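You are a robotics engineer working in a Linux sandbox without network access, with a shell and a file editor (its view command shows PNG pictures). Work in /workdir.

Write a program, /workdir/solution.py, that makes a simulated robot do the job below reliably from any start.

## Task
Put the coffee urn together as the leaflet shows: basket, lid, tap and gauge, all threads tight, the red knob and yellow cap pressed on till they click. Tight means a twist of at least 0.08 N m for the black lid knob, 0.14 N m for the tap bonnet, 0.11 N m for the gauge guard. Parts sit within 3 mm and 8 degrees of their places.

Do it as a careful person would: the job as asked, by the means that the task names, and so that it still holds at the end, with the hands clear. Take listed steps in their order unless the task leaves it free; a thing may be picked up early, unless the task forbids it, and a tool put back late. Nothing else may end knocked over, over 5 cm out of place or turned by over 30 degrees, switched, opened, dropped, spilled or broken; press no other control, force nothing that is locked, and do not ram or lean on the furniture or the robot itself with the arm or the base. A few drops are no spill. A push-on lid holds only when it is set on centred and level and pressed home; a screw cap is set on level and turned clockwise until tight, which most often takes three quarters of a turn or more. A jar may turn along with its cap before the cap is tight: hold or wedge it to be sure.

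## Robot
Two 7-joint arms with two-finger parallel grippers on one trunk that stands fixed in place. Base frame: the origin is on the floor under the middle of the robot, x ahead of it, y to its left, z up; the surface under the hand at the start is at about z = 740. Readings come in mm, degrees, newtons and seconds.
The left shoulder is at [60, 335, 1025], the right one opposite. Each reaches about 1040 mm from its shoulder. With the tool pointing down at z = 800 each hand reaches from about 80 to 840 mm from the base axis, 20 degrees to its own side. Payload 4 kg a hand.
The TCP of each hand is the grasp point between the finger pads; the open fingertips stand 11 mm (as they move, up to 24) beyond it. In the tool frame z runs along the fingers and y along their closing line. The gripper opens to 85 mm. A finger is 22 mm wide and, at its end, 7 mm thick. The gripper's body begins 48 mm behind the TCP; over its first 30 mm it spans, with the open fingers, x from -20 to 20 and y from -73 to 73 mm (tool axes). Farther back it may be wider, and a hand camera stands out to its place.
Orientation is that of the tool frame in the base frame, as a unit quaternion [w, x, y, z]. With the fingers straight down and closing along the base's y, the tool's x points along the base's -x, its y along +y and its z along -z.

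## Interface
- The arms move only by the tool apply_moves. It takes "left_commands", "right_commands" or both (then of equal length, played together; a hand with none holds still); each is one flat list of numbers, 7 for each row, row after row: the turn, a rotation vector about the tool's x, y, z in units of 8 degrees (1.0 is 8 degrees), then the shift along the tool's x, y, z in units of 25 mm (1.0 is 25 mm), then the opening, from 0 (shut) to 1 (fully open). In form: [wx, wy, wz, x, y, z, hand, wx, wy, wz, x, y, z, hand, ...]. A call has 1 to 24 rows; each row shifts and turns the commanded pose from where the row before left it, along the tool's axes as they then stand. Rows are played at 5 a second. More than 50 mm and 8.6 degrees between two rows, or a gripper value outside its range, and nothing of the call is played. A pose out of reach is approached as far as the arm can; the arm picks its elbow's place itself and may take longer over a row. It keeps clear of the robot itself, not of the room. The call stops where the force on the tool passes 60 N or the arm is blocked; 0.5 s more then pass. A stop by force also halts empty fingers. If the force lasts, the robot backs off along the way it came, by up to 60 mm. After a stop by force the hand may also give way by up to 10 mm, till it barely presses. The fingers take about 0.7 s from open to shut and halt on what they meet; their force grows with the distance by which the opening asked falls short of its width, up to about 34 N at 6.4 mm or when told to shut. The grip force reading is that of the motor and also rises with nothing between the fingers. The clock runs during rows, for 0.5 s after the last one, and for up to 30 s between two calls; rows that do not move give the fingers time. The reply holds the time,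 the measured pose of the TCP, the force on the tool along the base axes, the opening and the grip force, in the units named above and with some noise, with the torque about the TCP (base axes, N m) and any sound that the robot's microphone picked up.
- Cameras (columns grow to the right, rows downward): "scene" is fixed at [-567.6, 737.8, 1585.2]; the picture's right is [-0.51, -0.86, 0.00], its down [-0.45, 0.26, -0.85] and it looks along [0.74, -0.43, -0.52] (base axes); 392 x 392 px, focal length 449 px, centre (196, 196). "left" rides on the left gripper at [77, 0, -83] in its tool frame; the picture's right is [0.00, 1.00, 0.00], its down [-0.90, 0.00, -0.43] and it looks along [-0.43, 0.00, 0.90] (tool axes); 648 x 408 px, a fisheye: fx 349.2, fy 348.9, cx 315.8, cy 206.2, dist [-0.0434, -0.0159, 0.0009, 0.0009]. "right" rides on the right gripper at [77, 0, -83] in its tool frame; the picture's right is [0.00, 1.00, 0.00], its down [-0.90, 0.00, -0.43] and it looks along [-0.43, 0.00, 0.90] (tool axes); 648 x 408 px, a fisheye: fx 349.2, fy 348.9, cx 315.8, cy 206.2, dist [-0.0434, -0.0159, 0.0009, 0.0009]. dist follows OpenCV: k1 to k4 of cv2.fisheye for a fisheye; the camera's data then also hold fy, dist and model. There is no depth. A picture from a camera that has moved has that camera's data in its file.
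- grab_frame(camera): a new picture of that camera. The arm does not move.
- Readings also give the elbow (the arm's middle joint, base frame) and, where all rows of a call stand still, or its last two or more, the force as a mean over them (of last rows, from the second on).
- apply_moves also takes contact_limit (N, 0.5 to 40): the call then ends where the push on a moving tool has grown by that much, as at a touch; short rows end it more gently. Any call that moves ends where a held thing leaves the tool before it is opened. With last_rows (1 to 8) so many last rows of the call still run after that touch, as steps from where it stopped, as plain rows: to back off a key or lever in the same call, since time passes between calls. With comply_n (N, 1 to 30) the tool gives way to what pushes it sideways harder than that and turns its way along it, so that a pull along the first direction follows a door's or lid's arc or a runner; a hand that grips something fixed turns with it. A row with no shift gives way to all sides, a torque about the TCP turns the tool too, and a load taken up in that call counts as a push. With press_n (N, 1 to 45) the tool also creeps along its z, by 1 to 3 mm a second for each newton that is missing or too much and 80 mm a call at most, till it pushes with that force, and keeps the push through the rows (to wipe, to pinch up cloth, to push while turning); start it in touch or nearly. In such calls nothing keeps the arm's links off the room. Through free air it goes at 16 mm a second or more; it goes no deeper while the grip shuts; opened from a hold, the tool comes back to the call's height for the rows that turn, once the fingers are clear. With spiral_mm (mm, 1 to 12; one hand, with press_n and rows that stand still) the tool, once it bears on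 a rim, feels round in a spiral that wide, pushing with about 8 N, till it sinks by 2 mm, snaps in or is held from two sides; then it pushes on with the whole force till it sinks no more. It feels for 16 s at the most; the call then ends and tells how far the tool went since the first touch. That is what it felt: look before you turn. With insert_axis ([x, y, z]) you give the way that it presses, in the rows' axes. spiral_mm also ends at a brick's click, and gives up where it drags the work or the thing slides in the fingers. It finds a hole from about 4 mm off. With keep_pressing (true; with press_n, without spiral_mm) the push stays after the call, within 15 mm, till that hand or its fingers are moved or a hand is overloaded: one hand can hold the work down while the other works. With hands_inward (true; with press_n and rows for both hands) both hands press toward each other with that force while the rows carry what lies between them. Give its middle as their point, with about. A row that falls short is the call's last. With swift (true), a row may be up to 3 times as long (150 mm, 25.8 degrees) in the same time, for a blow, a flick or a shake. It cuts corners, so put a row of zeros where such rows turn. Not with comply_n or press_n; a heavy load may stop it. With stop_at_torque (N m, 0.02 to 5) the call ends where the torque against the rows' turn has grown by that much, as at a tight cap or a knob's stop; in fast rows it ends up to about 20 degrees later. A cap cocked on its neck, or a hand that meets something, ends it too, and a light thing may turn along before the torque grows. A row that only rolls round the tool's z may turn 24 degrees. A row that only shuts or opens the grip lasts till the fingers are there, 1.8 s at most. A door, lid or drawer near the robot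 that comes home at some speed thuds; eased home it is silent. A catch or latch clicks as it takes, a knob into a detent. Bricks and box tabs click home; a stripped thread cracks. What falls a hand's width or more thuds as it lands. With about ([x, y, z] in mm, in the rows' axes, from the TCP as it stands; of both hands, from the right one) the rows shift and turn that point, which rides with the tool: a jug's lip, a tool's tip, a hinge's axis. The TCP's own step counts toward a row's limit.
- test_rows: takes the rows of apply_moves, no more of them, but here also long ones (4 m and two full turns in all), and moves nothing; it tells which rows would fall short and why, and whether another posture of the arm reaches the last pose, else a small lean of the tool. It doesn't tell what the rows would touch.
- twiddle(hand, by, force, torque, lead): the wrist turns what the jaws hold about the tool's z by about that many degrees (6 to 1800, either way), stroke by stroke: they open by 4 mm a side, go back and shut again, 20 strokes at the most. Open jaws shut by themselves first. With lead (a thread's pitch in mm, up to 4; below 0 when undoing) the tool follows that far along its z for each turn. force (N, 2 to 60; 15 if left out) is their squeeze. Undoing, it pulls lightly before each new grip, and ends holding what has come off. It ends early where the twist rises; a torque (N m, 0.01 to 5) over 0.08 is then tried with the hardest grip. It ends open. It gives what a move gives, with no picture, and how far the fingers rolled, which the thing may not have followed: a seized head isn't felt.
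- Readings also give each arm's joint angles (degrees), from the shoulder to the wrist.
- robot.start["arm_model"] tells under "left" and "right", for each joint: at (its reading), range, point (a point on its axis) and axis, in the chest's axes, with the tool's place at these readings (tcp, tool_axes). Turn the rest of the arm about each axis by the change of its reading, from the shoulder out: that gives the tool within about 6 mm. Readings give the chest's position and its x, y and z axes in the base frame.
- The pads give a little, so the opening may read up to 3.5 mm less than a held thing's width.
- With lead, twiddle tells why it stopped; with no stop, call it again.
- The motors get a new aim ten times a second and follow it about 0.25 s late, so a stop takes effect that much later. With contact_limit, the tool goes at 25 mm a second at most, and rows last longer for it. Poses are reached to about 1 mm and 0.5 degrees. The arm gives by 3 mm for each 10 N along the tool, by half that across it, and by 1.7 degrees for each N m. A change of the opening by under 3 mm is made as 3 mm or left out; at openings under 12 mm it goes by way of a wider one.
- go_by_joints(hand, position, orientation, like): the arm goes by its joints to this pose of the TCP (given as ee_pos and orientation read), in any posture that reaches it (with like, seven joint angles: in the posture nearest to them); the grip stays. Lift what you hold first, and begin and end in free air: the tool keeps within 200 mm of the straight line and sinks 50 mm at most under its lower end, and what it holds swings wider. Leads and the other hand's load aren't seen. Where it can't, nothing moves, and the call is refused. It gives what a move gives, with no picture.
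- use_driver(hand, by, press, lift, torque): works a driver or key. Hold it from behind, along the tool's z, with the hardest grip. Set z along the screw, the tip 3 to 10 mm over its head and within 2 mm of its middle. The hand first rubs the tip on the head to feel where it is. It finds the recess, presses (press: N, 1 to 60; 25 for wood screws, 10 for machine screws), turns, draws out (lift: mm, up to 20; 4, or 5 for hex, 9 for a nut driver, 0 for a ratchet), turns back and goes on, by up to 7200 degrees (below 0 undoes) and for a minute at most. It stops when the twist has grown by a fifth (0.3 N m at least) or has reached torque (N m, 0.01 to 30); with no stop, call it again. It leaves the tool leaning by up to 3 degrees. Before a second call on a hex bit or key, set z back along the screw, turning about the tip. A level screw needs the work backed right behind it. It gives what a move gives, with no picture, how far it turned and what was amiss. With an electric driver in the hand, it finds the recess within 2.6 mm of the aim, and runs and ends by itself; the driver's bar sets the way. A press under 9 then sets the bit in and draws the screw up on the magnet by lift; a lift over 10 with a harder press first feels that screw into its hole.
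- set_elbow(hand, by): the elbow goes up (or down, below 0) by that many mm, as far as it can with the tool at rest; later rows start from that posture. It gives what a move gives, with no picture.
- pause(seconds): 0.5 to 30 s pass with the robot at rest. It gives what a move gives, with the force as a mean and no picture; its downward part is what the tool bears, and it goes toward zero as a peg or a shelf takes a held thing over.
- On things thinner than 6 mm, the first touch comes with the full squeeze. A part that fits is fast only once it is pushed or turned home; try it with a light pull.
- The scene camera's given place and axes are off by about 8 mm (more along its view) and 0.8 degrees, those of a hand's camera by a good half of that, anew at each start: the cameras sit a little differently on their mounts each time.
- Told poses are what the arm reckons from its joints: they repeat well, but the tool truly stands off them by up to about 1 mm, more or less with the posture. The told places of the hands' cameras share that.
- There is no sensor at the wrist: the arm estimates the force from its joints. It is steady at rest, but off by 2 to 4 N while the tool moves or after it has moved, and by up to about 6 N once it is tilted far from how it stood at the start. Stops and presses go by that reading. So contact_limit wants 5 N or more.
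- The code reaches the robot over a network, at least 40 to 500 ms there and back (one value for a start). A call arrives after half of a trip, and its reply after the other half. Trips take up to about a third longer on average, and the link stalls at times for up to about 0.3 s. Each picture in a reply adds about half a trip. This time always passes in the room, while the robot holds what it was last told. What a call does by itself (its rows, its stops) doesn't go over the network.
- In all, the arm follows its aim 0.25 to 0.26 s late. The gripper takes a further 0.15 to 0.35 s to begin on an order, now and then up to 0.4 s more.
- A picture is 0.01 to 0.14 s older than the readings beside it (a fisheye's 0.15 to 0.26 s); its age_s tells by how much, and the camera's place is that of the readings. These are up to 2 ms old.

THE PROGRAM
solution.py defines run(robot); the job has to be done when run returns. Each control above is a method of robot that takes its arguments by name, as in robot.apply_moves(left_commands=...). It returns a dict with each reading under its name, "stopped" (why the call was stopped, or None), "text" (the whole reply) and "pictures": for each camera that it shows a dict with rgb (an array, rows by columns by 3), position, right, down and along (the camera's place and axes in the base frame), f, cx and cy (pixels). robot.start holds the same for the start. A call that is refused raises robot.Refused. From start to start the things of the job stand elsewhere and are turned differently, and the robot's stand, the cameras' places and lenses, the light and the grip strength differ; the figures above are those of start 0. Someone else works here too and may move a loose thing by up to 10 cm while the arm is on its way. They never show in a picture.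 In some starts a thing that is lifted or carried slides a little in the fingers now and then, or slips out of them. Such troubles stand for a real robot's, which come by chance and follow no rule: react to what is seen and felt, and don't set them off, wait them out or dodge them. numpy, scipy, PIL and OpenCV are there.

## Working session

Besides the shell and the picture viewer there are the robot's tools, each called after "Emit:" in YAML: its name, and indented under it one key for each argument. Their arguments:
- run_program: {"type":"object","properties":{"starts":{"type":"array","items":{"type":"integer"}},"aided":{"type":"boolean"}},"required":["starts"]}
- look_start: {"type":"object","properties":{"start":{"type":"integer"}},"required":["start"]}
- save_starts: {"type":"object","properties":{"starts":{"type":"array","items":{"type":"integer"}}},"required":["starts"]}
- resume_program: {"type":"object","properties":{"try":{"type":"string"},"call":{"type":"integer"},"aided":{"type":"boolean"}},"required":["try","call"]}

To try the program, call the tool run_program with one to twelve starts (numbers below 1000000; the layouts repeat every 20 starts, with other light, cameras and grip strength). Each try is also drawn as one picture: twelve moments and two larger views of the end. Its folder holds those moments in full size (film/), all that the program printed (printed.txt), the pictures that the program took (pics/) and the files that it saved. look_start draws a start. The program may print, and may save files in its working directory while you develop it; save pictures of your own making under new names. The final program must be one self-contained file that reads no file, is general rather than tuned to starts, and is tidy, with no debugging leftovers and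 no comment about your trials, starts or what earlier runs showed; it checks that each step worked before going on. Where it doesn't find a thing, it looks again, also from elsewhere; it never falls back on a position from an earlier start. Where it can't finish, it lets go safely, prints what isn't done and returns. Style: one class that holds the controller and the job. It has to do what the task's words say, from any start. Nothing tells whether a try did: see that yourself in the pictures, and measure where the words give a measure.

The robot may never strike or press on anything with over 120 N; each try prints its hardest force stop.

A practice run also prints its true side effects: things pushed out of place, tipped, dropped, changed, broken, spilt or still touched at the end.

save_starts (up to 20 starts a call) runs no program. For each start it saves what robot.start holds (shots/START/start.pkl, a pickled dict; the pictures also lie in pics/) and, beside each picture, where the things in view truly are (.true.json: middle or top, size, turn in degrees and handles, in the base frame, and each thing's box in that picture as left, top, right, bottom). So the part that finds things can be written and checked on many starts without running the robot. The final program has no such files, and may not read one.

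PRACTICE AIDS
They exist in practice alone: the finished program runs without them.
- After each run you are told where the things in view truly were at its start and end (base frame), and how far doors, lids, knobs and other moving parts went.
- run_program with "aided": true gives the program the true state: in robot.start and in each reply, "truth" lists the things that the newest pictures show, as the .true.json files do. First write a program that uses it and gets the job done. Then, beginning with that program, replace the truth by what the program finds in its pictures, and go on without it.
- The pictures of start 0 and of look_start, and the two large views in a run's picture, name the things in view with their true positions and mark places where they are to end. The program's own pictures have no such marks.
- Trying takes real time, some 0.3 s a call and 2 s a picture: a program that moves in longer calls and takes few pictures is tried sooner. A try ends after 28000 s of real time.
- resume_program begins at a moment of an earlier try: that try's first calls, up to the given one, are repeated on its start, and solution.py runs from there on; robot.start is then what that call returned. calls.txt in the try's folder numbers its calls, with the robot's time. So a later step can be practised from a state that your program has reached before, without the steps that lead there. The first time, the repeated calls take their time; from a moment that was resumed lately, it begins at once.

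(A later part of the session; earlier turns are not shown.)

```bash
cd /workdir; cat src/p5_job*
```

```text
    # ---------------------------------------------------------------- setting up the urn

    def set_up_urn(self):
        """Turns and draws the urn to where both arms can work on it."""
        for _ in range(6):
            self.find_urn("right")
            goal = vec(WORK_DISTANCE, np.clip(self.sites[URN][1], -60, 110), TABLE)
            turn = wrap(WORK_SIDE - self.tap_side)
            if abs(turn) < 10 and apart(goal, self.sites[URN]) < 15:
                return
            try:
                self.shift_urn(goal, turn / np.ceil(abs(turn) / 92 + 1e-6))
            except Setback:
                self.leave_rim()
        raise Unfinished("the urn could not be brought within reach")

    def shift_urn(self, goal, turn):
        """Lifts the urn a little by its rim, with both hands, and sets it down at the goal, turned."""
        def pose(hand, share, z):
            side = 90 + (share - 0.5) * turn
            axes = facing(side - 90, pitch)
            pinch = at_height(urn + share * (goal - urn) + 74 * SIDE[hand] * toward(side), z)
            return pinch - 13 * axes[:, 2], axes

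        def both(stations, **options):
            stop = self.follow({hand: [pose(hand, *station) for station in stations] for hand in HANDS}, **options)
            if stop:
                raise Setback(stop)

        urn = self.sites[URN]
        for pitch in range(0, -40, -5):
            if min(self.ease(hand, *pose(hand, share, 985)) for hand in HANDS for share in (0, 1)) > 8:
                break
        for hand in ("right", "left"):
            place, axes = pose(hand, 0, 985)
            self.travel(hand, self.within_reach(hand, place + vec(0, 40 * SIDE[hand], 0), axes), axes, 28.0)
        both([(0, 985)], wait=2)
        both([(0, z) for z in (975, 965, 955, 945)], wait=1, contact_limit=12)
        for hand in HANDS:
            self.opening[hand] = 0.0
        both([(0, 945)], wait=4)
        if not all(1 < self.width(hand) < 8 for hand in HANDS):
            raise Setback("the rim is not between the fingers")
        both([(0, z) for z in (949, 953, 957, 961)], wait=1)
        both([(share, 961) for share in np.linspace(0, 1, 23)[1:]], wait=2)
        both([(1, z) for z in (957, 953, 950, 947, 945)], wait=2)
        self.place_urn(goal, self.tap_side + turn)
        self.leave_rim()

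    def leave_rim(self):
        paths = {}
        for hand in HANDS:
            self.opening[hand] = 28.0
            place, axes = self.aim[hand]
            paths[hand] = [(place, axes)] * 4 + [(place + vec(0, y * SIDE[hand], z), axes)
                                                 for y, z in ((0, 20), (0, 42), (40, 45))]
        self.follow(paths)
        self.park("left")

    # ---------------------------------------------------------------- taking a part

    def discomfort(self, hand, balls, posts, poses):
        """Zero for poses well within the arm's range and clear of things; above 30 they are ruled out."""
        ease, room = min(self.ease(hand, *pose) for pose in poses), self.room(hand, balls, posts, poses)
        return max(30 - ease, 0) * (0.4 if ease > 0 else 3) + max(20 - room, 0) * (1 if room > 0 else 2)

    def gripping(self, step):
        """The hand's bulk from before it shuts on a part till after."""
        return np.vstack([self.bulk(step.width + 16), self.bulk(step.width)])

    def grip_pose(self, step, foot, axis, heading, pitch):
        """The tool's pose for gripping a part with that heading and pitch."""
        part, axes, tip = step.part, facing(heading, pitch), fingertip(step.width)
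        sine, cosine = abs(np.sin(np.radians(pitch))), np.cos(np.radians(pitch))
        if abs(axis[2]) > 0.9:
            low, tips = min(foot[2], foot[2] + axis[2] * part.height), step.tips if axis[2] > 0 else 0
            tips = max(tips, 2 + 11 * sine, part.height - 25 if axis[2] < 0 else 0)
            return at_height(foot, low + tips + 4 * cosine) + (4 - tip) * axes[:, 2], axes
        lowest = middle_of(part, foot, axis)[2] - part.lying()[1] + 1.5 + 11 * sine
        if pitch != TIPPING:
            pinch = foot + axis * part.height * (0.7 if part.height > TALL else 0.5)
            return pinch + (min((pinch[2] - lowest) / cosine, 12) - tip) * axes[:, 2], axes
        pinch = foot + axis * (max(0.68 * part.height, min(14, part.height - 1)) - 11 * cosine)
        return at_height(pinch, max(lowest, pinch[2] - 4)) - tip * axes[:, 2], axes

    @staticmethod
    def dodges(part, foot, axis, axes, tips):
        """The offsets by which fingers with their tips at a height can avoid what is beside a part, each with its
        cost: they grip it off its middle, or stay above the tray's rim."""
        middle, standing, lean = middle_of(part, foot, axis)[2], abs(axis[2]) > 0.9, abs(axes[2, 0])
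        if lean > (0.3 if standing else 0.01):
            return []
        if part.height > TALL and not standing:
            offsets = [(8 + abs(shift) / 5, shift * axis) for shift in (15, -15, -30, -45, -60)]
        else:
            offsets = [(8 + abs(shift), np.maximum(shift * axes[:, 0], [-9, -9, -1]))
                       for shift in (-7.6, -3.8, 3.8, 7.6)]
        if tips < TRAY_RIM + 2 + 11 * lean < middle + (part.height / 2 - 4 if standing else 3):
            offsets.append((16, (TRAY_RIM + 2 + 11 * lean - tips) * UP))
        return offsets

    def best_grip(self, step, view, gaps, foot, axis, pitch, headings):
        """The least awkward of some grips."""
        hand, part, middle = step.hand, step.part, middle_of(step.part, foot, axis)
        balls, posts, tip = self.gripping(step), self.posts(but=part), fingertip(step.width)
        soles = np.array([[(x, side * (step.width / 2 + y), tip - z) for side in (-1, 1) for x in (-11, -5, 0, 5, 11)]
                          for y, z in ((1, 0), (6, 0), (11, 0), (15, 0), (19, 8))])
        grips = []
        for heading in headings:
            place, axes = self.grip_pose(step, foot, axis, heading, pitch)
            for cost, offset in [(0, 0 * UP), *self.dodges(part, foot, axis, axes, place[2] + tip * axes[2, 2])]:
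                points = place + offset + soles @ axes.T
                tips = points[2, 2::5]
                cost += self.discomfort(hand, balls, posts, [(place + offset + z * UP, axes) for z in (0, 45)])
                cost += 40 * ramp(gaps(points[points[..., 2] < TRAY_RIM + 1.5]).min(initial=9), 3, 0.5)
                cost += 25 * roughness(view, points[1:4]).mean() * (points[..., 2].min() < TRAY + 15)
                cost += sum(18 * ramp(np.linalg.norm((tips[:, None] - miss.tips) * [1, 1, 2], axis=2).min(), 12, 2)
                            for miss in self.misses)
                grips.append(SimpleNamespace(cost=cost + abs(wrap(heading)) / 30, foot=foot, axis=axis, middle=middle,
                                             heading=heading, pitch=pitch, offset=offset, tips=tips))
        return min(grips, key=lambda grip: grip.cost)

    def take(self, step):
        """Gets a part into the hand, upright and held as its step needs it. One that lies, or that can only be
        reached aslant, is first stood up within easy reach."""
        hand, part = step.hand, step.part
        for _ in range(6):
            view, foot, axis = self.find(hand, part)
            if axis[2] > 0.9:
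                ways = [(foot, axis, pitch, ALL_ROUND) for pitch in (step.pitch, 0, -15, 15, -30, -45)]
            elif axis[2] < -0.9:
                ways = [(foot, axis, pitch, self.azimuth(hand, foot) + ALL_ROUND) for pitch in (TIPPING, 0, -25)]
            else:
                ends = [(foot, axis)] + [(foot + axis * part.height, -axis)] * part.reversible
                ways = [(*end, TIPPING, [bearing(-end[1])]) for end in ends]
                if part.height > TALL:
                    ways += [(*end, pitch, [bearing(end[1])]) for pitch in (LEANING, LEANING - 10) for end in ends]
                ways += [(*end, pitch, [bearing(-end[1]) + turn])
                         for pitch in (0, -20, 20) for turn in (0, 180) for end in ends]
            gaps = rim_gaps(view, middle_of(part, foot, axis))
            grips = [self.best_grip(step, view, gaps, *way) for way in ways]
            grip = min(grips, key=lambda grip: max(grip.cost, 30))
            print('   grips', [round(g.cost) for g in grips], grip.offset)  # DEV
            try:
                self.grasp(step, grip)
            except Setback:
                self.misses.append(grip)
                raise
            self.misses.clear()
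            upright = self.upright_pitch(hand)
            if grip.offset.any():
                self.set_down(step, grip.pitch)
            elif axis[2] > 0.9 and grip.pitch == step.pitch:
                return
            elif TIPPING < upright < 50:
                self.set_down(step, upright)
            elif part.height > TALL and -80 < upright < 0:
                self.set_down(step, upright, grip.pitch)
            else:
                self.set_down(step, grip.pitch + 90 * (grip.pitch == TIPPING))
        raise Setback(f"the {part.name} could not be set upright")

    def upright_pitch(self, hand):
        """The tool's pitch at which the held part is upright."""
        x, _, z = self.held[hand].axis
        return float(np.degrees(np.arctan2(-x, -z)))

    def grasp(self, step, grip):
        hand, part, foot, axis = step.hand, step.part, grip.foot, grip.axis
        place, axes = self.grip_pose(step, foot + grip.offset, axis, grip.heading, grip.pitch)
        self.travel(hand, self.ascent(hand, place, axes, place[2] + 45)[1][0], axes, step.width + 16)
        view = self.look(hand)
        seen = refine([view], part, foot, axis, freedom_of(axis), (4.0, 2.0, 0.7))
        score, standing = agreement(view, part, *seen, cue=cue_for(axis))[0], abs(axis[2]) > 0.9
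        print('   hover', part.name, seen[0], score, seen[0] - foot, grip.heading, grip.pitch)  # DEV
        if score < (0.15 if standing else 0.1) or apart(seen[0], foot) > (6 if axis[2] > 0.9 else 9):
            raise Setback(f"the {part.name} is no longer where it was seen")
        if standing or score > CLEAR:
            foot, axis = seen
        self.maybe_toppled.add(part)
        place, axes = self.grip_pose(step, foot + grip.offset, axis, grip.heading, grip.pitch)
        self.move(hand, at_height(place, self.aim[hand][0][2] - 10), axes)
        self.move(hand, place, axes, step=6, wait=1, contact_limit=9)
        st(self, hand, '   down %s' % (self.place(hand) - place))  # DEV
        if self.place(hand)[2] > place[2] + 3:
            raise Setback(f"something is in the fingers' way at the {part.name}")
        place, axes = self.place(hand), self.axes(hand)
        self.set_jaws(hand, step.width - step.squeeze)
        width = self.width(hand)
        least, most = (step.width - 5.5, step.width + 2.5) if axis[2] > 0.9 else (2.5, 2 * part.radius + 2.5)
        st(self, hand, '   shut')  # DEV
        if not (self.holds(hand) and least < width < most):
            raise Setback(f"the {part.name} is not between the fingers")
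        offset = (foot - place) @ axes
        self.held[hand] = SimpleNamespace(part=part, foot=offset * [1, 0, 1], axis=unit(axis @ axes * [1, 0, 1]),
                                          width=width)
        self.loose.pop(part, None)
        if axis[2] > 0.9 and foot[2] <= TRAY:
            self.first_spots.setdefault(part, at_height(foot, TRAY))
        self.move(hand, self.ascent(hand, *self.aim[hand], place[2] + 24)[1][0], step=8)
        st(self, hand, '   lifted')  # DEV
        if self.state["stopped"] or not self.holds(hand):
            raise Setback(f"the {part.name} did not come up")

    def next_grip_cost(self, step, foot, axis, posts):
        """How awkward it will be to go on with a part that is put down in a pose."""
        ahead, balls = self.azimuth(step.hand, foot), self.gripping(step)
        if axis[2] > 0.9:
            ways = [(0, ahead, step.pitch)]
        elif axis[2] < -0.9:
            ways = [(0, ahead, TIPPING)]
        else:
            ways = [(0, bearing(-axis), TIPPING), (0, bearing(axis), TIPPING)][:1 + step.part.reversible]
            ways += [(40, bearing(-axis), 0), (0 if step.part.height > TALL else 60, bearing(axis), LEANING)]
        return min(extra + self.discomfort(step.hand, balls, posts, [self.grip_pose(step, foot, axis, *way)])
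                   for extra, *way in ways)

    def spots(self, step, view, pitch):
        """The ways of putting the held part down on bare floor with the tool at a pitch. Where it first
        stood, the floor need not be seen: a large part hides most of it."""
        hand, part, grip = step.hand, step.part, self.held[step.hand]
        balls, posts = self.bulk(step.width + 16, grip), self.posts()
        cuts = part.slices(np.zeros(3), UP)
        grid = [(vec(x, SIDE[hand] * y, TRAY), 1.0)
                for x in range(440, 820, 20) for y in np.arange(self.wall(hand) - 280, 60, -25)]
        if part in self.first_spots:
            grid.append((self.first_spots[part], 0.06))
        ways = []
        for spot, unseen in grid:
            on_leaflet = all(spot[:2] > self.origin + LEAFLET_CORNER - 80)
            if on_leaflet or roughness(view, spot + 12 * circle(8), unseen).mean() > 0.1:
                continue
            for heading in self.azimuth(hand, spot) + ALL_ROUND[::2]:
                axes = facing(heading, pitch)
                axis = axes @ grip.axis
                low = min(axis[2] * middle[2] - radius * np.hypot(*axis[:2]) for middle, radius in cuts)
                foot = at_height(spot - axis * part.height / 2, TRAY - low)
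                place = foot - axes @ grip.foot
                cost = self.discomfort(hand, balls, posts, [(place, axes), (place + 60 * UP, axes)])
                if cost > 40:
                    continue
                footprint = np.vstack([circle(14) * (radius + margin) + at_height(foot + axis * middle[2], TRAY)
                                       for middle, radius in cuts for margin in (-radius / 2, 4, 12, 20)])
                cost += 400 * roughness(view, footprint, unseen).mean() + self.next_grip_cost(step, foot, axis, posts)
                cost += 4 * (1 - sample(colour_map(view, "green"), project(view, footprint)).mean())
                cost += 20 * sum(apart(foot, used) < 30 for used in self.spots_used)
                ways.append(SimpleNamespace(cost=cost, foot=foot, axis=axis, place=place, axes=axes))
        return ways

    def set_down(self, step, *pitches):
        """Puts the held part on a bare spot within easy reach, with the tool at the first pitch that suits."""
        hand, part = step.hand, step.part
        ways = []
        for x, inward in ((640, 360), (700, 500), (560, 430)):
            view = self.look_from(hand, vec(x, SIDE[hand] * (self.wall(hand) - inward), 1150), facing(0, -22))
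            self.check_grip(step, view)
            ways += [(way.cost + 25 * rank, way)
                     for rank, pitch in enumerate(pitches) for way in self.spots(step, view, pitch)]
< truncated lines 260-348 >
...is)[1])  # DEV
        if score > max(1.8 * kept, 0.27):
            print('   ADOPTED')  # DEV
            grip.foot, grip.axis = foot, axis
        hide(view, part, view.place + view.axes @ grip.foot, view.axes @ grip.axis)

    def approach(self, step):
        """Brings the held part to just above its place. Returns where its foot is to be let go, and the tool's
        axes and the offset from the TCP's aim to the foot for the way down."""
        hand, end = step.hand, self.take_aim(step)
        entry, axes = at_height(end, self.entry_height(step)), facing(self.heading_at(step), self.upright_pitch(hand))
        offset = axes @ self.held[hand].foot
        self.move(hand, entry + 25 * UP - offset, axes)
        self.move(hand, entry + 8 * UP - offset, step=9, wait=1)
        return end, axes, at_height(self.foot_held(hand) - self.aim[hand][0], offset[2])

    def insert(self, step):
        """Lowers the held part into its place, feeling for the way where it meets a rim; returns that place.
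        It is drawn out to be aimed anew only if it has hardly gone in."""
        hand, entry, outside = step.hand, self.entry_height(step), True
        for spread in (1.0, 2.0):
            if outside:
                end, axes, offset = self.approach(step)
            shifts = spread * (1 + step.part.radius / 100) * circle(int(2 + 2 * spread))
            for count, shift in enumerate([0 * UP, 0 * UP, *shifts]):
                if count or not outside:
                    self.move(hand, at_height(end + shift, self.foot_held(hand)[2] + 3) - offset, axes, wait=1)
                self.move(hand, end + shift - offset - step.beyond * UP, step=max(1 + step.beyond, 1.5),
                          contact_limit=9 if count else 6)
                st(self, hand, '   lower %s %s' % (step.part.name, self.foot_held(hand) - end))  # DEV
                self.check_hold(step)
                if self.foot_held(hand)[2] < end[2] + (step.slack if count else min(step.slack, 2.2)):
                    return end
            outside = spread > 1 or self.foot_held(hand)[2] > entry - 20
            if outside:
                self.move(hand, at_height(end, entry + 20) - offset, axes, step=10)
        self.set_down(step, self.upright_pitch(hand))
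        raise Setback(f"the {step.part.name} does not go into its place")

    def drop_in(self, step):
        """Lets a part fall into its socket and shuts the fingers again, to fetch it out if it stayed in the mouth."""
        hand = step.hand
        self.set_jaws(hand, step.width + 5)
        self.set_jaws(hand, step.width - step.squeeze)
        st(self, hand, '   dropped')  # DEV
        if self.holds(hand) and self.width(hand) > self.opening[hand] + 1:
            self.move(hand, self.place(hand) + 25 * UP, step=3, wait=1)
            self.set_down(step, step.pitch)
            raise Setback(f"the {step.part.name} stuck in its socket's mouth")

    def foot_held(self, hand):
        return self.place(hand) + self.axes(hand) @ self.held[hand].foot

    def stay(self, hand, rows, **options):
        """Plays rows that stand still, for the presses that a call makes by itself."""
        self.follow({hand: [self.aim[hand]] * rows}, **options)
        self.anchor(hand)

    def clicked(self):
        return "snap" in self.sounds or "click" in self.sounds

    def press(self, hand, forces):
        """Presses down harder and harder till there is a click."""
        for force in forces:
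            if not self.clicked():
                self.stay(hand, 5, press_n=force)
                st(self, hand, '   press %d' % force)  # DEV

    def poise(self, hand, point, heading):
        """Brings the shut fingertips to just above a point."""
        self.travel(hand, point + (fingertip(0) + 25) * UP, facing(heading))
        self.set_jaws(hand, 0)
        self.move(hand, point + (fingertip(0) + 6) * UP, step=7, wait=1)

    def press_home(self, step, end):
        """Presses a part on: gently in the fingers, then from above while the left hand holds the urn down."""
        if self.held["right"]:
            self.press("right", (12, 19))
            self.let_go(step, 45)
        if self.clicked():
            return
        outward = self.heading_at(step)
        self.poise("right", end + step.part.height * UP, outward)
        self.poise("left", at_height(self.sites[URN] - 58 * toward(outward), SEATS[LID] + 16), outward + 90)
        self.stay("left", 6, press_n=16, keep_pressing=True)
        st(self, 'left', '   steady')  # DEV
        self.press("right", (25, 31, 38, 45, 45))
        st(self, 'left', '   steady')  # DEV
        for hand in ("right", "left"):
            self.anchor(hand)
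            self.move(hand, self.place(hand) + 35 * UP, step=12, wait=1)
        self.park("left")
        self.set_jaws("right", step.width + 14)
        if not self.clicked():
            raise Unfinished(f"the {step.part.name} does not click")

    def roll(self, hand, angle, rate):
        """Poses that roll the tool about its own axis; above zero that is clockwise, seen from above."""
        place, axes = self.aim[hand]
        return [(place, axes @ turned([0, 0, a])) for a in np.linspace(0, angle, int(abs(angle) / rate) + 2)[1:]]

    def regrip(self, step, place, heading, turn):
        """Opens the fingers, rolls back by about a turn to a heading, and shuts them again at a place."""
        hand = step.hand
        self.anchor(hand)
        self.opening[hand] = step.width + 11
        back = turn + wrap(heading - bearing(self.axes(hand)[:, 0]) - turn)
        self.follow({hand: [self.aim[hand]] * 2 + self.roll(hand, -back, 23)})
        self.anchor(hand)
        self.move(hand, place, facing(heading), step=4)
        self.move(hand, opening=0, wait=1)
        if abs(self.width(hand) - step.width) > 3:
            self.set_jaws(hand, 0)
        if abs(self.width(hand) - step.width) > 3:
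            raise Setback(f"the {step.part.name} is not on its thread")

    def tighten(self, step, end):
        """Screws a part down, stroke by stroke, till it resists three times running with a twist well above
        the one asked. The twist is read too roughly for one such stop to be trusted."""
        def grip_place():
            sunk = (step.release - step.seat) * min(self.screwed / THREAD_TURN, 1)
            return end + UP * (step.tips + fingertip(step.width) - sunk)

        hand, part = step.hand, step.part
        middle, sweep = (self.heading_at(step), 44) if step.site is TAP else (self.azimuth(hand, end), 110)
        if not self.held[hand]:
            self.travel(hand, grip_place() + 45 * UP, facing(self.heading_at(step)), step.width + 14)
            self.move(hand, grip_place(), step=6, wait=1, contact_limit=9)
        self.held[hand] = None
        stops, stroke = 0, sweep
        while stops < 3:
            if self.screwed > 2.2 * THREAD_TURN:
                raise Unfinished(f"the {part.name} does not come tight")
            self.regrip(step, grip_place(), middle + sweep, stroke)
            left = THREAD_TURN - 40 - self.screwed
            if left > 15:
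                stop = self.follow({hand: self.roll(hand, min(2 * sweep, left), 15)}, press_n=7, stop_at_torque=0.4)
            else:
                stop = self.follow({hand: self.roll(hand, 88, 4)}, press_n=11 if part is KNOB or left < -150 else 7,
                                   stop_at_torque=step.twist)
            stroke = (middle + sweep - bearing(self.axes(hand)[:, 0]) + 10) % 360 - 10
            self.screwed += stroke
            st(self, hand, '   turn %d' % self.screwed)  # DEV
            stops = stops + 1 if stop and stroke < 30 else 0
        self.anchor(hand)
        self.let_go(step, 60)
        if self.screwed < THREAD_TURN - 60:
            raise Unfinished(f"the {part.name} binds on its thread")

    def find_seated(self, step, expected):
        """Where a part stands in its place, as the point at which it is let go; None if it is not seen there.
        A part that is expected there needs to show less well."""
        hand, part, site = step.hand, step.part, self.sites[step.site]
        for turn in (0, 20):
            if part in (CUP, SEAL):
                view = self.look_down_on(hand, at_height(site, step.seat), 280 + turn)
            else:
                if turn or not expected:
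                    height = max(step.release + step.tips + 84, self.entry_height(step) + 50)
                    self.travel(hand, at_height(site, height), facing(self.heading_at(step) + turn), step.width + 14)
                view = self.look(hand)
            if part in TOP_COILS:
                _, foot = locate(view, step.guide, at_height(site, SEATS[step.guide]), 9)
                score = max(agreement(view, TOP_COILS[part], at_height(foot + vec(x, y, 0), step.seat), UP)[0]
                            for x in np.arange(-1.6, 1.7, 0.4) for y in np.arange(-1.6, 1.7, 0.4))
            else:
                heights = np.linspace(step.seat, step.release, 3) if step.twist or step.clicks else [step.seat]
                sightings = [locate(view, part, at_height(site, z), 9) for z in heights]
                score, foot = max(sightings, key=lambda entry: entry[0])
            print('   seat', step.part.name, round(score, 2), step.shows, foot - site, expected)  # DEV
            if score > step.shows * (0.6 if expected else 1.0):
                return at_height(foot, step.release)
        return None

    def recover(self, step):
        """Sorts a hand out after a setback: it keeps a part that it holds well, and else ends empty and clear."""
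        hand, grip = step.hand, self.held[step.hand]
        for each in HANDS:
            self.anchor(each)
        if grip:
            self.set_jaws(hand, self.opening[hand])
        if grip and self.holds(hand):
            shifted, grip.width = abs(self.width(hand) - grip.width) > 3, self.width(hand)
            if shifted:
                self.set_down(step, self.upright_pitch(hand))
            return
        if grip:
            self.guesses[step.part].insert(0, (at_height(self.place(hand), TRAY), UP))
            if apart(self.place(hand), self.sites[step.site]) > 60:
                self.left_there = []
        self.let_go(step, 45)

    def find_urn_again(self, busy):
        """Looks for the urn with the other hand, which is empty. If it has stayed put, the closer looks still hold."""
        sites, tap_side = self.sites, self.tap_side
        self.travel(busy, *self.ascent(busy, *self.aim[busy], 1060)[-1])
        self.park(busy)
        self.find_urn(OTHER[busy])
        self.park(OTHER[busy])
        if all(apart(foot, sites[fixture]) < 8 for fixture, foot in self.sites.items()):
            self.sites, self.tap_side = sites, tap_side
        self.sites_in_doubt = False

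    def try_to_fit(self, step, again):
        hand, part = step.hand, step.part
        if again:
            self.recover(step)
            self.park(OTHER[hand])
        if self.sites_in_doubt:
            self.find_urn_again(hand)
        end = self.find_seated(step, False) if self.left_there and not self.held[hand] else None
        if end is None:
            if not self.held[hand]:
                self.left_there = []
                if part is LID:
                    self.measure_rim(step)
                self.take(step)
            self.left_there, self.sounds, self.screwed = [step], "", 0.0
            end = self.insert(step)
        if step.clicks:
            self.press_home(step, end)
        elif step.twist:
            self.tighten(step, end)
        elif self.held[hand]:
            if part is SEAL:
                self.drop_in(step)
            self.let_go(step, max(60, self.entry_height(step) + 25 - step.release - step.tips))
        if self.find_seated(step, True) is None:
            self.sites_in_doubt = True
            raise Setback(f"the {part.name} is not seen in its place")

    def fit(self, step):
        self.misses, self.spots_used = [], []
        for attempt in range(12):
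            try:
                self.try_to_fit(step, attempt > 0)
            except Setback as setback:
                print(f"{step.part.name}: {setback}; trying again")
            else:
                self.fitted, self.left_there = self.fitted + [step], []
                return
        raise Unfinished(f"the {step.part.name} could not be fitted")

    # ---------------------------------------------------------------- the job

    def persist(self, action, *arguments):
        """Carries out a move or a look with empty hands, backing off and starting over where it is stopped."""
        for _ in range(3):
            try:
                return action(*arguments)
            except Setback as setback:
                print(f"{setback}; trying again")
                self.back_off()
        raise Unfinished("the arms have no room to move")

    def back_off(self):
        for hand in HANDS:
            self.anchor(hand)
            self.move(hand, *self.ascent(hand, *self.aim[hand], self.place(hand)[2] + 50)[-1], step=15, wait=1)

    def prepare(self):
        for hand in HANDS:
            self.home(hand)
        for hand in ("right", "left"):
            self.persist(self.calibrate, hand)
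            self.persist(self.park, hand)
        self.persist(self.set_up_urn)
        self.persist(self.survey, "right")
        self.persist(self.park, "right")
        self.persist(self.survey, "left")

    def assemble(self):
        busy = STEPS[max(len(self.fitted) - 1, 0)].hand
        for step in STEPS[len(self.fitted):]:
            if step.hand != busy:
                self.persist(self.park, busy)
                busy = step.hand
            self.fit(step)
        self.persist(self.park, busy)

    def give_up(self, reason):
        """Puts down what is held, takes the hands away and tells what is left to do."""
        left = STEPS[len(self.fitted):]
        print(f"Stopped: {reason}. Not fitted: {', '.join(step.part.name for step in left) or 'nothing'}.")
        for step in left[:1]:
            try:
                self.recover(step)
                if self.held[step.hand]:
                    self.set_down(step, self.upright_pitch(step.hand))
            except (Setback, Unfinished, self.robot.Refused) as trouble:
                print(f"The {step.part.name} could not be put down: {trouble}.")
        for hand in HANDS:
            try:
                self.anchor(hand)
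                self.park(hand)
            except (Setback, self.robot.Refused) as trouble:
                print(f"The {hand} arm stays where it is: {trouble}.")

    def run(self):
        try:
            self.prepare()
            self.assemble()
        except (Unfinished, self.robot.Refused) as reason:
            self.give_up(reason)
        else:
            print("The urn is put together.")


def run(robot):
    UrnAssembly(robot).run()
```

```bash
cd /workdir; sed -n 255,352p src/p5_job.py
```

```text
        for x, inward in ((640, 360), (700, 500), (560, 430)):
            view = self.look_from(hand, vec(x, SIDE[hand] * (self.wall(hand) - inward), 1150), facing(0, -22))
            self.check_grip(step, view)
            ways += [(way.cost + 25 * rank, way)
                     for rank, pitch in enumerate(pitches) for way in self.spots(step, view, pitch)]
            if any(cost < 22 for cost, _ in ways):
                break
        if not ways:
            raise Unfinished(f"there is no room to put the {part.name} down")
        cost, way = min(ways, key=lambda entry: entry[0])
        print('   set down', cost, way.foot, way.axis, bearing(way.axes[:, 0]), swing(-UP, way.axes[:, 2]))  # DEV
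        self.travel(hand, self.ascent(hand, way.place, way.axes, way.place[2] + 20 + part.height / 8)[1][0], way.axes)
        self.move(hand, way.place - 12 * UP, way.axes, step=2.5, contact_limit=6)
        self.let_go(step, 45)
        self.loose[part], self.guesses[part] = (way.foot, way.axis), [(way.foot, way.axis)]
        self.spots_used.append(way.foot)
        self.left_there = []

    def let_go(self, step, back):
        """Opens the fingers and draws them back along their length."""
        hand = step.hand
        place, axes = self.aim[hand]
        self.held[hand] = None
        self.set_jaws(hand, max(self.width(hand), step.width) + 14)
        self.move(hand, self.within_reach(hand, place - back * axes[:, 2], axes), step=15, wait=1)

    # ---------------------------------------------------------------- fitting a part

    def heading_at(self, step):
        if step.site is URN:
            return self.azimuth(step.hand, self.sites[URN])
        return self.tap_side + SITES[step.site][1]

    def entry_height(self, step):
        """The top of all that stands where a part is to go."""
        shapes = [step.site, *(other.part for other in self.fitted if other.site is step.site)]
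        return max(SEATS[shape] + shape.height for shape in shapes)

    def sight_guide(self, step, view):
        """Where a view shows that which a part goes into or over, or None if it is not near its known place."""
        site, guide = self.sites[step.site], step.guide
        score, foot = locate(view, guide, at_height(site, SEATS[guide]), 9)
        print('   aim', step.part.name, guide.name, round(score, 2), foot, foot - site)  # DEV
        if self.held[step.hand] and apart(foot, site) < step.trust:
            foot = site
        return at_height(foot, site[2]) if score > (FAINT if apart(foot, site) < 3 else CLEAR) else None

    def measure_rim(self, step):
        """Measures the urn's rim before the lid is fetched, which will hide most of it."""
        self.travel(step.hand, at_height(self.sites[URN], 1030), facing(self.heading_at(step)), FULL_OPENING)
        foot = self.sight_guide(step, self.look(step.hand))
        if foot is None:
            self.sites_in_doubt = True
            raise Setback("the urn is not where it was")
        self.sites[URN] = foot

    def take_aim(self, step):
        """Holds the part over its place and measures that; returns where its foot is to be let go."""
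        hand, part, grip = step.hand, step.part, self.held[step.hand]
        for gap in (55, 80):
            site, axes = self.sites[step.site], facing(self.heading_at(step), self.upright_pitch(hand))
            depth = grip.foot[2] - CAMERA_PLACE[2]
            back = max(CAMERA_PLACE[0] + 12 - (CAMERA_PLACE[0] - part.radius) * (depth + gap) / depth, 0)
            place = at_height(site - back * axes[:, 0], self.entry_height(step) + gap) - axes @ grip.foot
            self.travel(hand, self.within_reach(hand, place, axes), axes)
            view = self.look(hand)
            self.check_grip(step, view)
            foot = self.sight_guide(step, view)
            if foot is not None:
                if step.guide is step.site or apart(foot, site) > 3.5:
                    self.sites[step.site] = foot
                return at_height(foot, step.release)
        self.sites_in_doubt = True
        raise Setback(f"the {step.guide.name} is not where it was")

    def check_hold(self, step):
        if not self.holds(step.hand) or abs(self.width(step.hand) - self.held[step.hand].width) > 3:
            raise Setback(f"the {step.part.name} has left its place in the fingers")

    def check_grip(self, step, view):
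        """Notes how far the held part has slid or turned between the fingers, and leaves it out of the view."""
        def fit(slide, tilt):
            turn = turned([0, tilt, 0])
            foot, axis = pad + turn @ (grip.foot - pad - slide * grip.axis), turn @ grip.axis
            return agreement(view, part, view.place + view.axes @ foot, view.axes @ axis, 1.2)[0], foot, axis

        self.check_hold(step)
        part, grip = step.part, self.held[step.hand]
        pad = UP * (fingertip(grip.width) - 5)
        tilts = range(-12, 13, 2) if part.height > 40 else [0]
        kept = max(fit(slide, 0)[0] for slide in (-1, 0, 1))
        score, foot, axis = max((fit(slide, tilt) for tilt in tilts for slide in np.arange(part.height - step.tips)),
                                key=lambda entry: entry[0])
        print('   grip', step.part.name, round(kept, 2), round(score, 2), foot - grip.foot, swing(grip.axis, axis)[1])  # DEV
        if score > max(1.8 * kept, 0.27):
            print('   ADOPTED')  # DEV
            grip.foot, grip.axis = foot, axis
        hide(view, part, view.place + view.axes @ grip.foot, view.axes @ grip.axis)
```

```bash
cd /workdir; cat src/p3_arm.py
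```

```text
class UrnAssembly:
    """The controller and the job."""

    def __init__(self, robot):
        self.robot = robot
        self.state = dict(robot.start)
        self.opening = {hand: FULL_OPENING for hand in HANDS}
        self.mount = {hand: np.zeros(6) for hand in HANDS}
        self.aim = {hand: (self.place(hand), self.axes(hand)) for hand in HANDS}
        self.held = {hand: None for hand in HANDS}
        self.loose = {}
        self.guesses = {}
        self.maybe_toppled = set(OFTEN_LYING)
        self.fitted = []
        self.left_there = []
        self.screwed = 0.0
        self.sites = {}
        self.sites_in_doubt = False
        self.tap_side = 0.0
        self.sounds = ""
        self.misses = []
        self.spots_used = []
        self.first_spots = {}
        self.origin = None

    # ---------------------------------------------------------------- arms

    def call(self, control, **arguments):
        reply = getattr(self.robot, control)(**arguments)
        self.state.update(reply)
        if reply.get("heard"):
            self.sounds += str(reply["heard"])
        return reply

    def place(self, hand):
        return np.array(self.state[hand + "_ee_pos"], float)

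    def axes(self, hand):
        w, x, y, z = self.state[hand + "_orientation"]
        return Rotation.from_quat([x, y, z, w]).as_matrix()

    def width(self, hand):
        return float(self.state[hand + "_gripper_width"])

    @staticmethod
    def posture(hand, place, axes):
        """The arm at a pose with its elbow up: the shoulder-to-wrist span, the tool's skew from the arm's plane,
        the last two joints' angles and the elbow. Only a tool in that plane can bend on through the straight."""
        reach = place - WRIST * axes[:, 2] - SHOULDER[hand]
        span = np.linalg.norm(reach)
        along, d = reach / span, min(span, UPPER_ARM + FOREARM - 1)
        a = (d * d + UPPER_ARM ** 2 - FOREARM ** 2) / (2 * d)
        elbow = a * along + np.sqrt(max(UPPER_ARM ** 2 - a * a, 0.0)) * unit(UP - along[2] * along)
        forearm = unit(reach - elbow) @ axes
        skew, bend, roll = wrap(bearing(axes[:, 1]) + 90 - bearing(reach)), np.arccos(forearm[2]), bearing(forearm)
        if abs(skew) < 35:
            bend, roll = np.copysign(bend, forearm[0]), skew
        return SimpleNamespace(span=span, skew=skew, bend=np.degrees(bend), roll=-SIDE[hand] * roll,
                               elbow=SHOULDER[hand] + elbow)

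    def under_shelf(self, place, axes):
        """How far the wrist may still go up or ahead before it nears the shelf over the table."""
        wrist = place - WRIST * axes[:, 2]
        return np.inf if self.origin is None else self.origin[0] + SHELF_EDGE + SHELF_HEIGHT - 80 - wrist[0] - wrist[2]

    def wall(self, hand):
        """How far to a hand's side the wall stands."""
        return WALLS[hand] + SIDE[hand] * self.origin[1]

    def ease(self, hand, place, axes):
        """How far a pose is from the arm's limits; below zero it is not to be asked for."""
        arm, lean = self.posture(hand, place, axes), np.linalg.norm(swing(-UP, axes[:, 2]))
        wrist = max(min(2 * (arm.bend - 15), 125 - abs(arm.roll), 3 * (50 - lean)), 45 - 2.5 * abs(arm.skew))
        return min(726 - arm.span, arm.span - 275, 2 * (106 - abs(arm.bend)), wrist, 10 + self.under_shelf(place, axes))

    def raise_elbow(self, hand):
        """Brings the elbow back up if it has swung aside, where it could meet the room."""
        if self.posture(hand, self.place(hand), self.axes(hand)).elbow[2] - self.state[hand + "_elbow"][2] > 30:
            self.call("set_elbow", hand=hand, by=400)

    def line(self, hand, start, goal, step, turn=8.0):
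        """Poses on the straight way to a goal, rolling round the side that the wrist allows."""
        ends = []
        for _, axes in (start, goal):
            lean = swing(-UP, axes[:, 2])
            ends.append((lean, bearing(turned(-lean) @ axes[:, 0])))
        (lean0, heading0), (lean1, heading1) = ends
        roll = wrap(heading1 - heading0)
        if abs(roll) > 20:
            now = self.posture(hand, *start).roll
            if np.linalg.norm(start[0] - self.place(hand)) < 2 or abs(now) > 150:
                now += 360 * round((self.state[hand + "_joint angles"][6] - now) / 360)
            allowed = -SIDE[hand] * (self.posture(hand, *goal).roll - now)
            roll += 360 * round((allowed - roll) / 360)
        count = int(np.ceil(max(np.linalg.norm(goal[0] - start[0]) / step,
                                (abs(roll) + np.linalg.norm(lean1 - lean0)) / turn, 1)))
        return [(start[0] + t * (goal[0] - start[0]),
                 turned(lean0 + t * (lean1 - lean0)) @ facing(heading0 + t * roll))
                for t in np.arange(1, count + 1) / count]

    def follow(self, paths, wait=0, **options):
        """Plays lists of poses, one for each hand named; returns why it stopped, or None."""
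        rows = {}
        for hand, poses in paths.items():
            place, axes = self.aim[hand]
            self.aim[hand] = poses[-1]
            rows[hand] = []
            for p, r in list(poses) + [poses[-1]] * wait:
                rows[hand].append(np.round([*rotvec_of(axes.T @ r) / 8, *(axes.T @ (p - place)) / 25,
                                            self.opening[hand] / FULL_OPENING], 7))
                place, axes = p, r
        for first in range(0, len(rows[hand]), 24):
            commands = {h + "_commands": np.ravel(r[first:first + 24]).tolist() for h, r in rows.items()}
            if self.call("apply_moves", **commands, **options)["stopped"]:
                for hand in paths:
                    self.anchor(hand)
                return self.state["stopped"]
        return None

    def anchor(self, hand):
        """Takes the measured pose for the commanded one."""
        self.aim[hand] = self.place(hand), self.axes(hand)

    def move(self, hand, place=None, axes=None, opening=None, step=35.0, wait=0, **options):
        start = self.aim[hand]
        if opening is not None:
            self.opening[hand] = float(np.clip(opening, 0, FULL_OPENING))
        goal = start[0] if place is None else place, start[1] if axes is None else axes
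        return self.follow({hand: self.line(hand, start, goal, step)}, wait, **options)

    def set_jaws(self, hand, opening):
        """Opens or shuts the fingers and waits till they are at rest."""
        self.move(hand, opening=opening, wait=1)
        for _ in range(6):
            before = self.width(hand)
            if not self.move(hand) and abs(self.width(hand) - before) < 0.9:
                break

    def holds(self, hand):
        return self.width(hand) > 2.5 and self.state[hand + "_finger_force"] > 1.5

    def home(self, hand):
        """Takes an arm, by its joints, to an elbow-up posture over its own side of the table."""
        place, axes = vec(420, 290 * SIDE[hand], 1110), facing(-120 * SIDE[hand])
        x, y, z, w = Rotation.from_matrix(axes).as_quat()
        self.call("go_by_joints", hand=hand, position=place.tolist(), orientation=[w, x, y, z],
                  like=[5, 8, 0, 88, 0, 84, 112])
        self.anchor(hand)

    # ---------------------------------------------------------------- ways through the room

    def standing(self):
        """The urn's fixtures and the parts on them, with their feet."""
        steps = self.fitted + [step for step in self.left_there if not self.held[step.hand]]
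        return [*self.sites.items(), *((step.part, at_height(self.sites[step.site], step.seat)) for step in steps)]

    def posts(self, but=None, furniture=np.vstack([BIN, PEGS])):
        """What is known to stand on the table, as upright cylinders: rows of x, y, top and radius."""
        things = [(part, *pose) for part, pose in self.loose.items() if part is not but]
        things += [(shape, foot, UP) for shape, foot in self.standing()]
        rows = [(0.0, 0.0, 0.0, 0.0)] if self.origin is None else list(furniture + [*self.origin, 0, 0])
        if self.sites:
            rows += [(*(self.sites[URN] + 95 * toward(self.tap_side + turn))[:2], 935.0, 22.0) for turn in (-90, 90)]
        for part, foot, axis in things:
            for middle, radius in part.slices(foot, axis):
                rows.append((*middle[:2], middle[2] + radius * np.hypot(*axis[:2]), radius))
        return np.array(rows)

    def place_urn(self, urn, tap_side):
        self.tap_side = wrap(tap_side)
        self.sites = {fixture: fixture_foot(fixture, urn, tap_side) for fixture in SITES}

    @staticmethod
    def bulk(opening, grip=None):
        """A hand and what it holds as balls in the tool's axes: rows of x, y, z and radius."""
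        tip, gap = fingertip(opening), opening / 2
        half = [(6, gap + 3, tip - 5, 5), (-6, gap + 3, tip - 5, 5), (0, gap + 6, tip - 22, 11),
                (0, gap + 16, tip - 46, 16), (0, 50, -62, 19), (0, 22, -72, 26), (77, 10, -94, 25)]
        balls = half + [(x, -y, z, r) for x, y, z, r in half]
        balls += [(40, 0, -108, 26), (0, 0, -110, 42), (0, 0, -160, 45), (0, 0, -220, 55), (0, 0, -300, 85)]
        if grip:
            across = frame_about(grip.axis, vec(0, 1, 0))
            for middle, radius in grip.part.slices(grip.foot, grip.axis):
                balls += [(*p, 3) for p in middle + radius * circle(int(radius / 4) + 3) @ across.T]
        return np.array(balls, float)

    @staticmethod
    def clearance(balls, posts, poses):
        points = np.concatenate([place + balls[:, :3] @ axes.T for place, axes in poses])
        aside = np.linalg.norm(points[:, None, :2] - posts[:, :2], axis=2) - posts[:, 3]
        above = points[:, 2:] - posts[:, 2]
        gaps = np.where((aside > 0) & (above > 0), np.hypot(aside, above), np.maximum(aside, above))
        return float((gaps.min(1) - np.tile(balls[:, 3], len(poses))).min())

    def room(self, hand, balls, posts, poses):
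        """The least gap between a hand and the things or the wall."""
        outmost = max((SIDE[hand] * (place[1] + balls[:, :3] @ axes[1]) + balls[:, 3]).max() for place, axes in poses)
        return min(self.clearance(balls, posts, poses), self.wall(hand) - 10 - outmost)

    def within_reach(self, hand, place, axes):
        """The place, drawn inward on its level as far as the shelf and the arm's length ask."""
        place = place + vec(min(self.under_shelf(place, axes), 0.0), 0, 0)
        wrist = place - WRIST * axes[:, 2] - SHOULDER[hand]
        room = np.sqrt(max(REACH ** 2 - wrist[2] ** 2, 0.0))
        return place - max(np.hypot(*wrist[:2]) - room, 0.0) * unit(at_height(wrist, 0))

    def ascent(self, hand, place, axes, height):
        """The poses by which the tool rises from a pose to a height: straight up, then inward if need be."""
        wrist = place - WRIST * axes[:, 2] - SHOULDER[hand]
        headroom = np.sqrt(max(REACH ** 2 - wrist[0] ** 2 - wrist[1] ** 2, 0.0)) - wrist[2]
        top = at_height(place, max(height, place[2]))
        over = place + UP * np.clip(min(headroom, self.under_shelf(place, axes)), 0, top[2] - place[2])
        return [(place, axes), (over, axes), (self.within_reach(hand, top, axes), axes)]

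    def travel(self, hand, place, axes, opening=None):
        """Goes up, across and down to a pose, and comes to rest there."""
        self.raise_elbow(hand)
        start = self.aim[hand]
        if opening is not None:
            self.opening[hand] = opening
        balls, posts = self.bulk(max(self.opening[hand], self.width(hand)), self.held[hand]), self.posts()
        drop = max((balls[:, 3] - balls[:, :3] @ r[2]).max() for r in (start[1], axes))
        close = apart(start[0], place) < 130 and np.trace(start[1].T @ axes) > 2.9
        ways = []
        for lift in range(0, 200, 15):
            height = lift + (max(start[0][2], place[2]) if close else CRUISE + drop)
            rise, fall = self.ascent(hand, *start, height), self.ascent(hand, place, axes, height)[::-1]
            corners = rise[1:] + fall[:2]
            room = min(self.clearance(balls, posts, [a, *self.line(hand, a, b, 12.0)])
                       for a, b in zip(corners, corners[1:]))
            ways.append((room - lift / 50, rise, fall))
            if room > 22:
                break
        _, rise, fall = max(ways, key=lambda way: way[0])
        across = self.line(hand, rise[-1], fall[0], 35.0)
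        up, down = ([pose for a, b in zip(leg, leg[1:]) if np.linalg.norm(a[0] - b[0]) > 0.01
                     for pose in self.line(hand, a, b, 25.0)] for leg in (rise, fall))
        stop = self.follow({hand: up + across + down}, wait=1)
        if stop:
            raise Setback(f"the {hand} arm was stopped on its way ({stop})")
        if np.linalg.norm(self.place(hand) - place) > 1.3:
            self.anchor(hand)
            self.move(hand, place, axes, wait=1)

    def park(self, hand):
        self.travel(hand, vec(400, 400 * SIDE[hand], 1080), facing(0))
```

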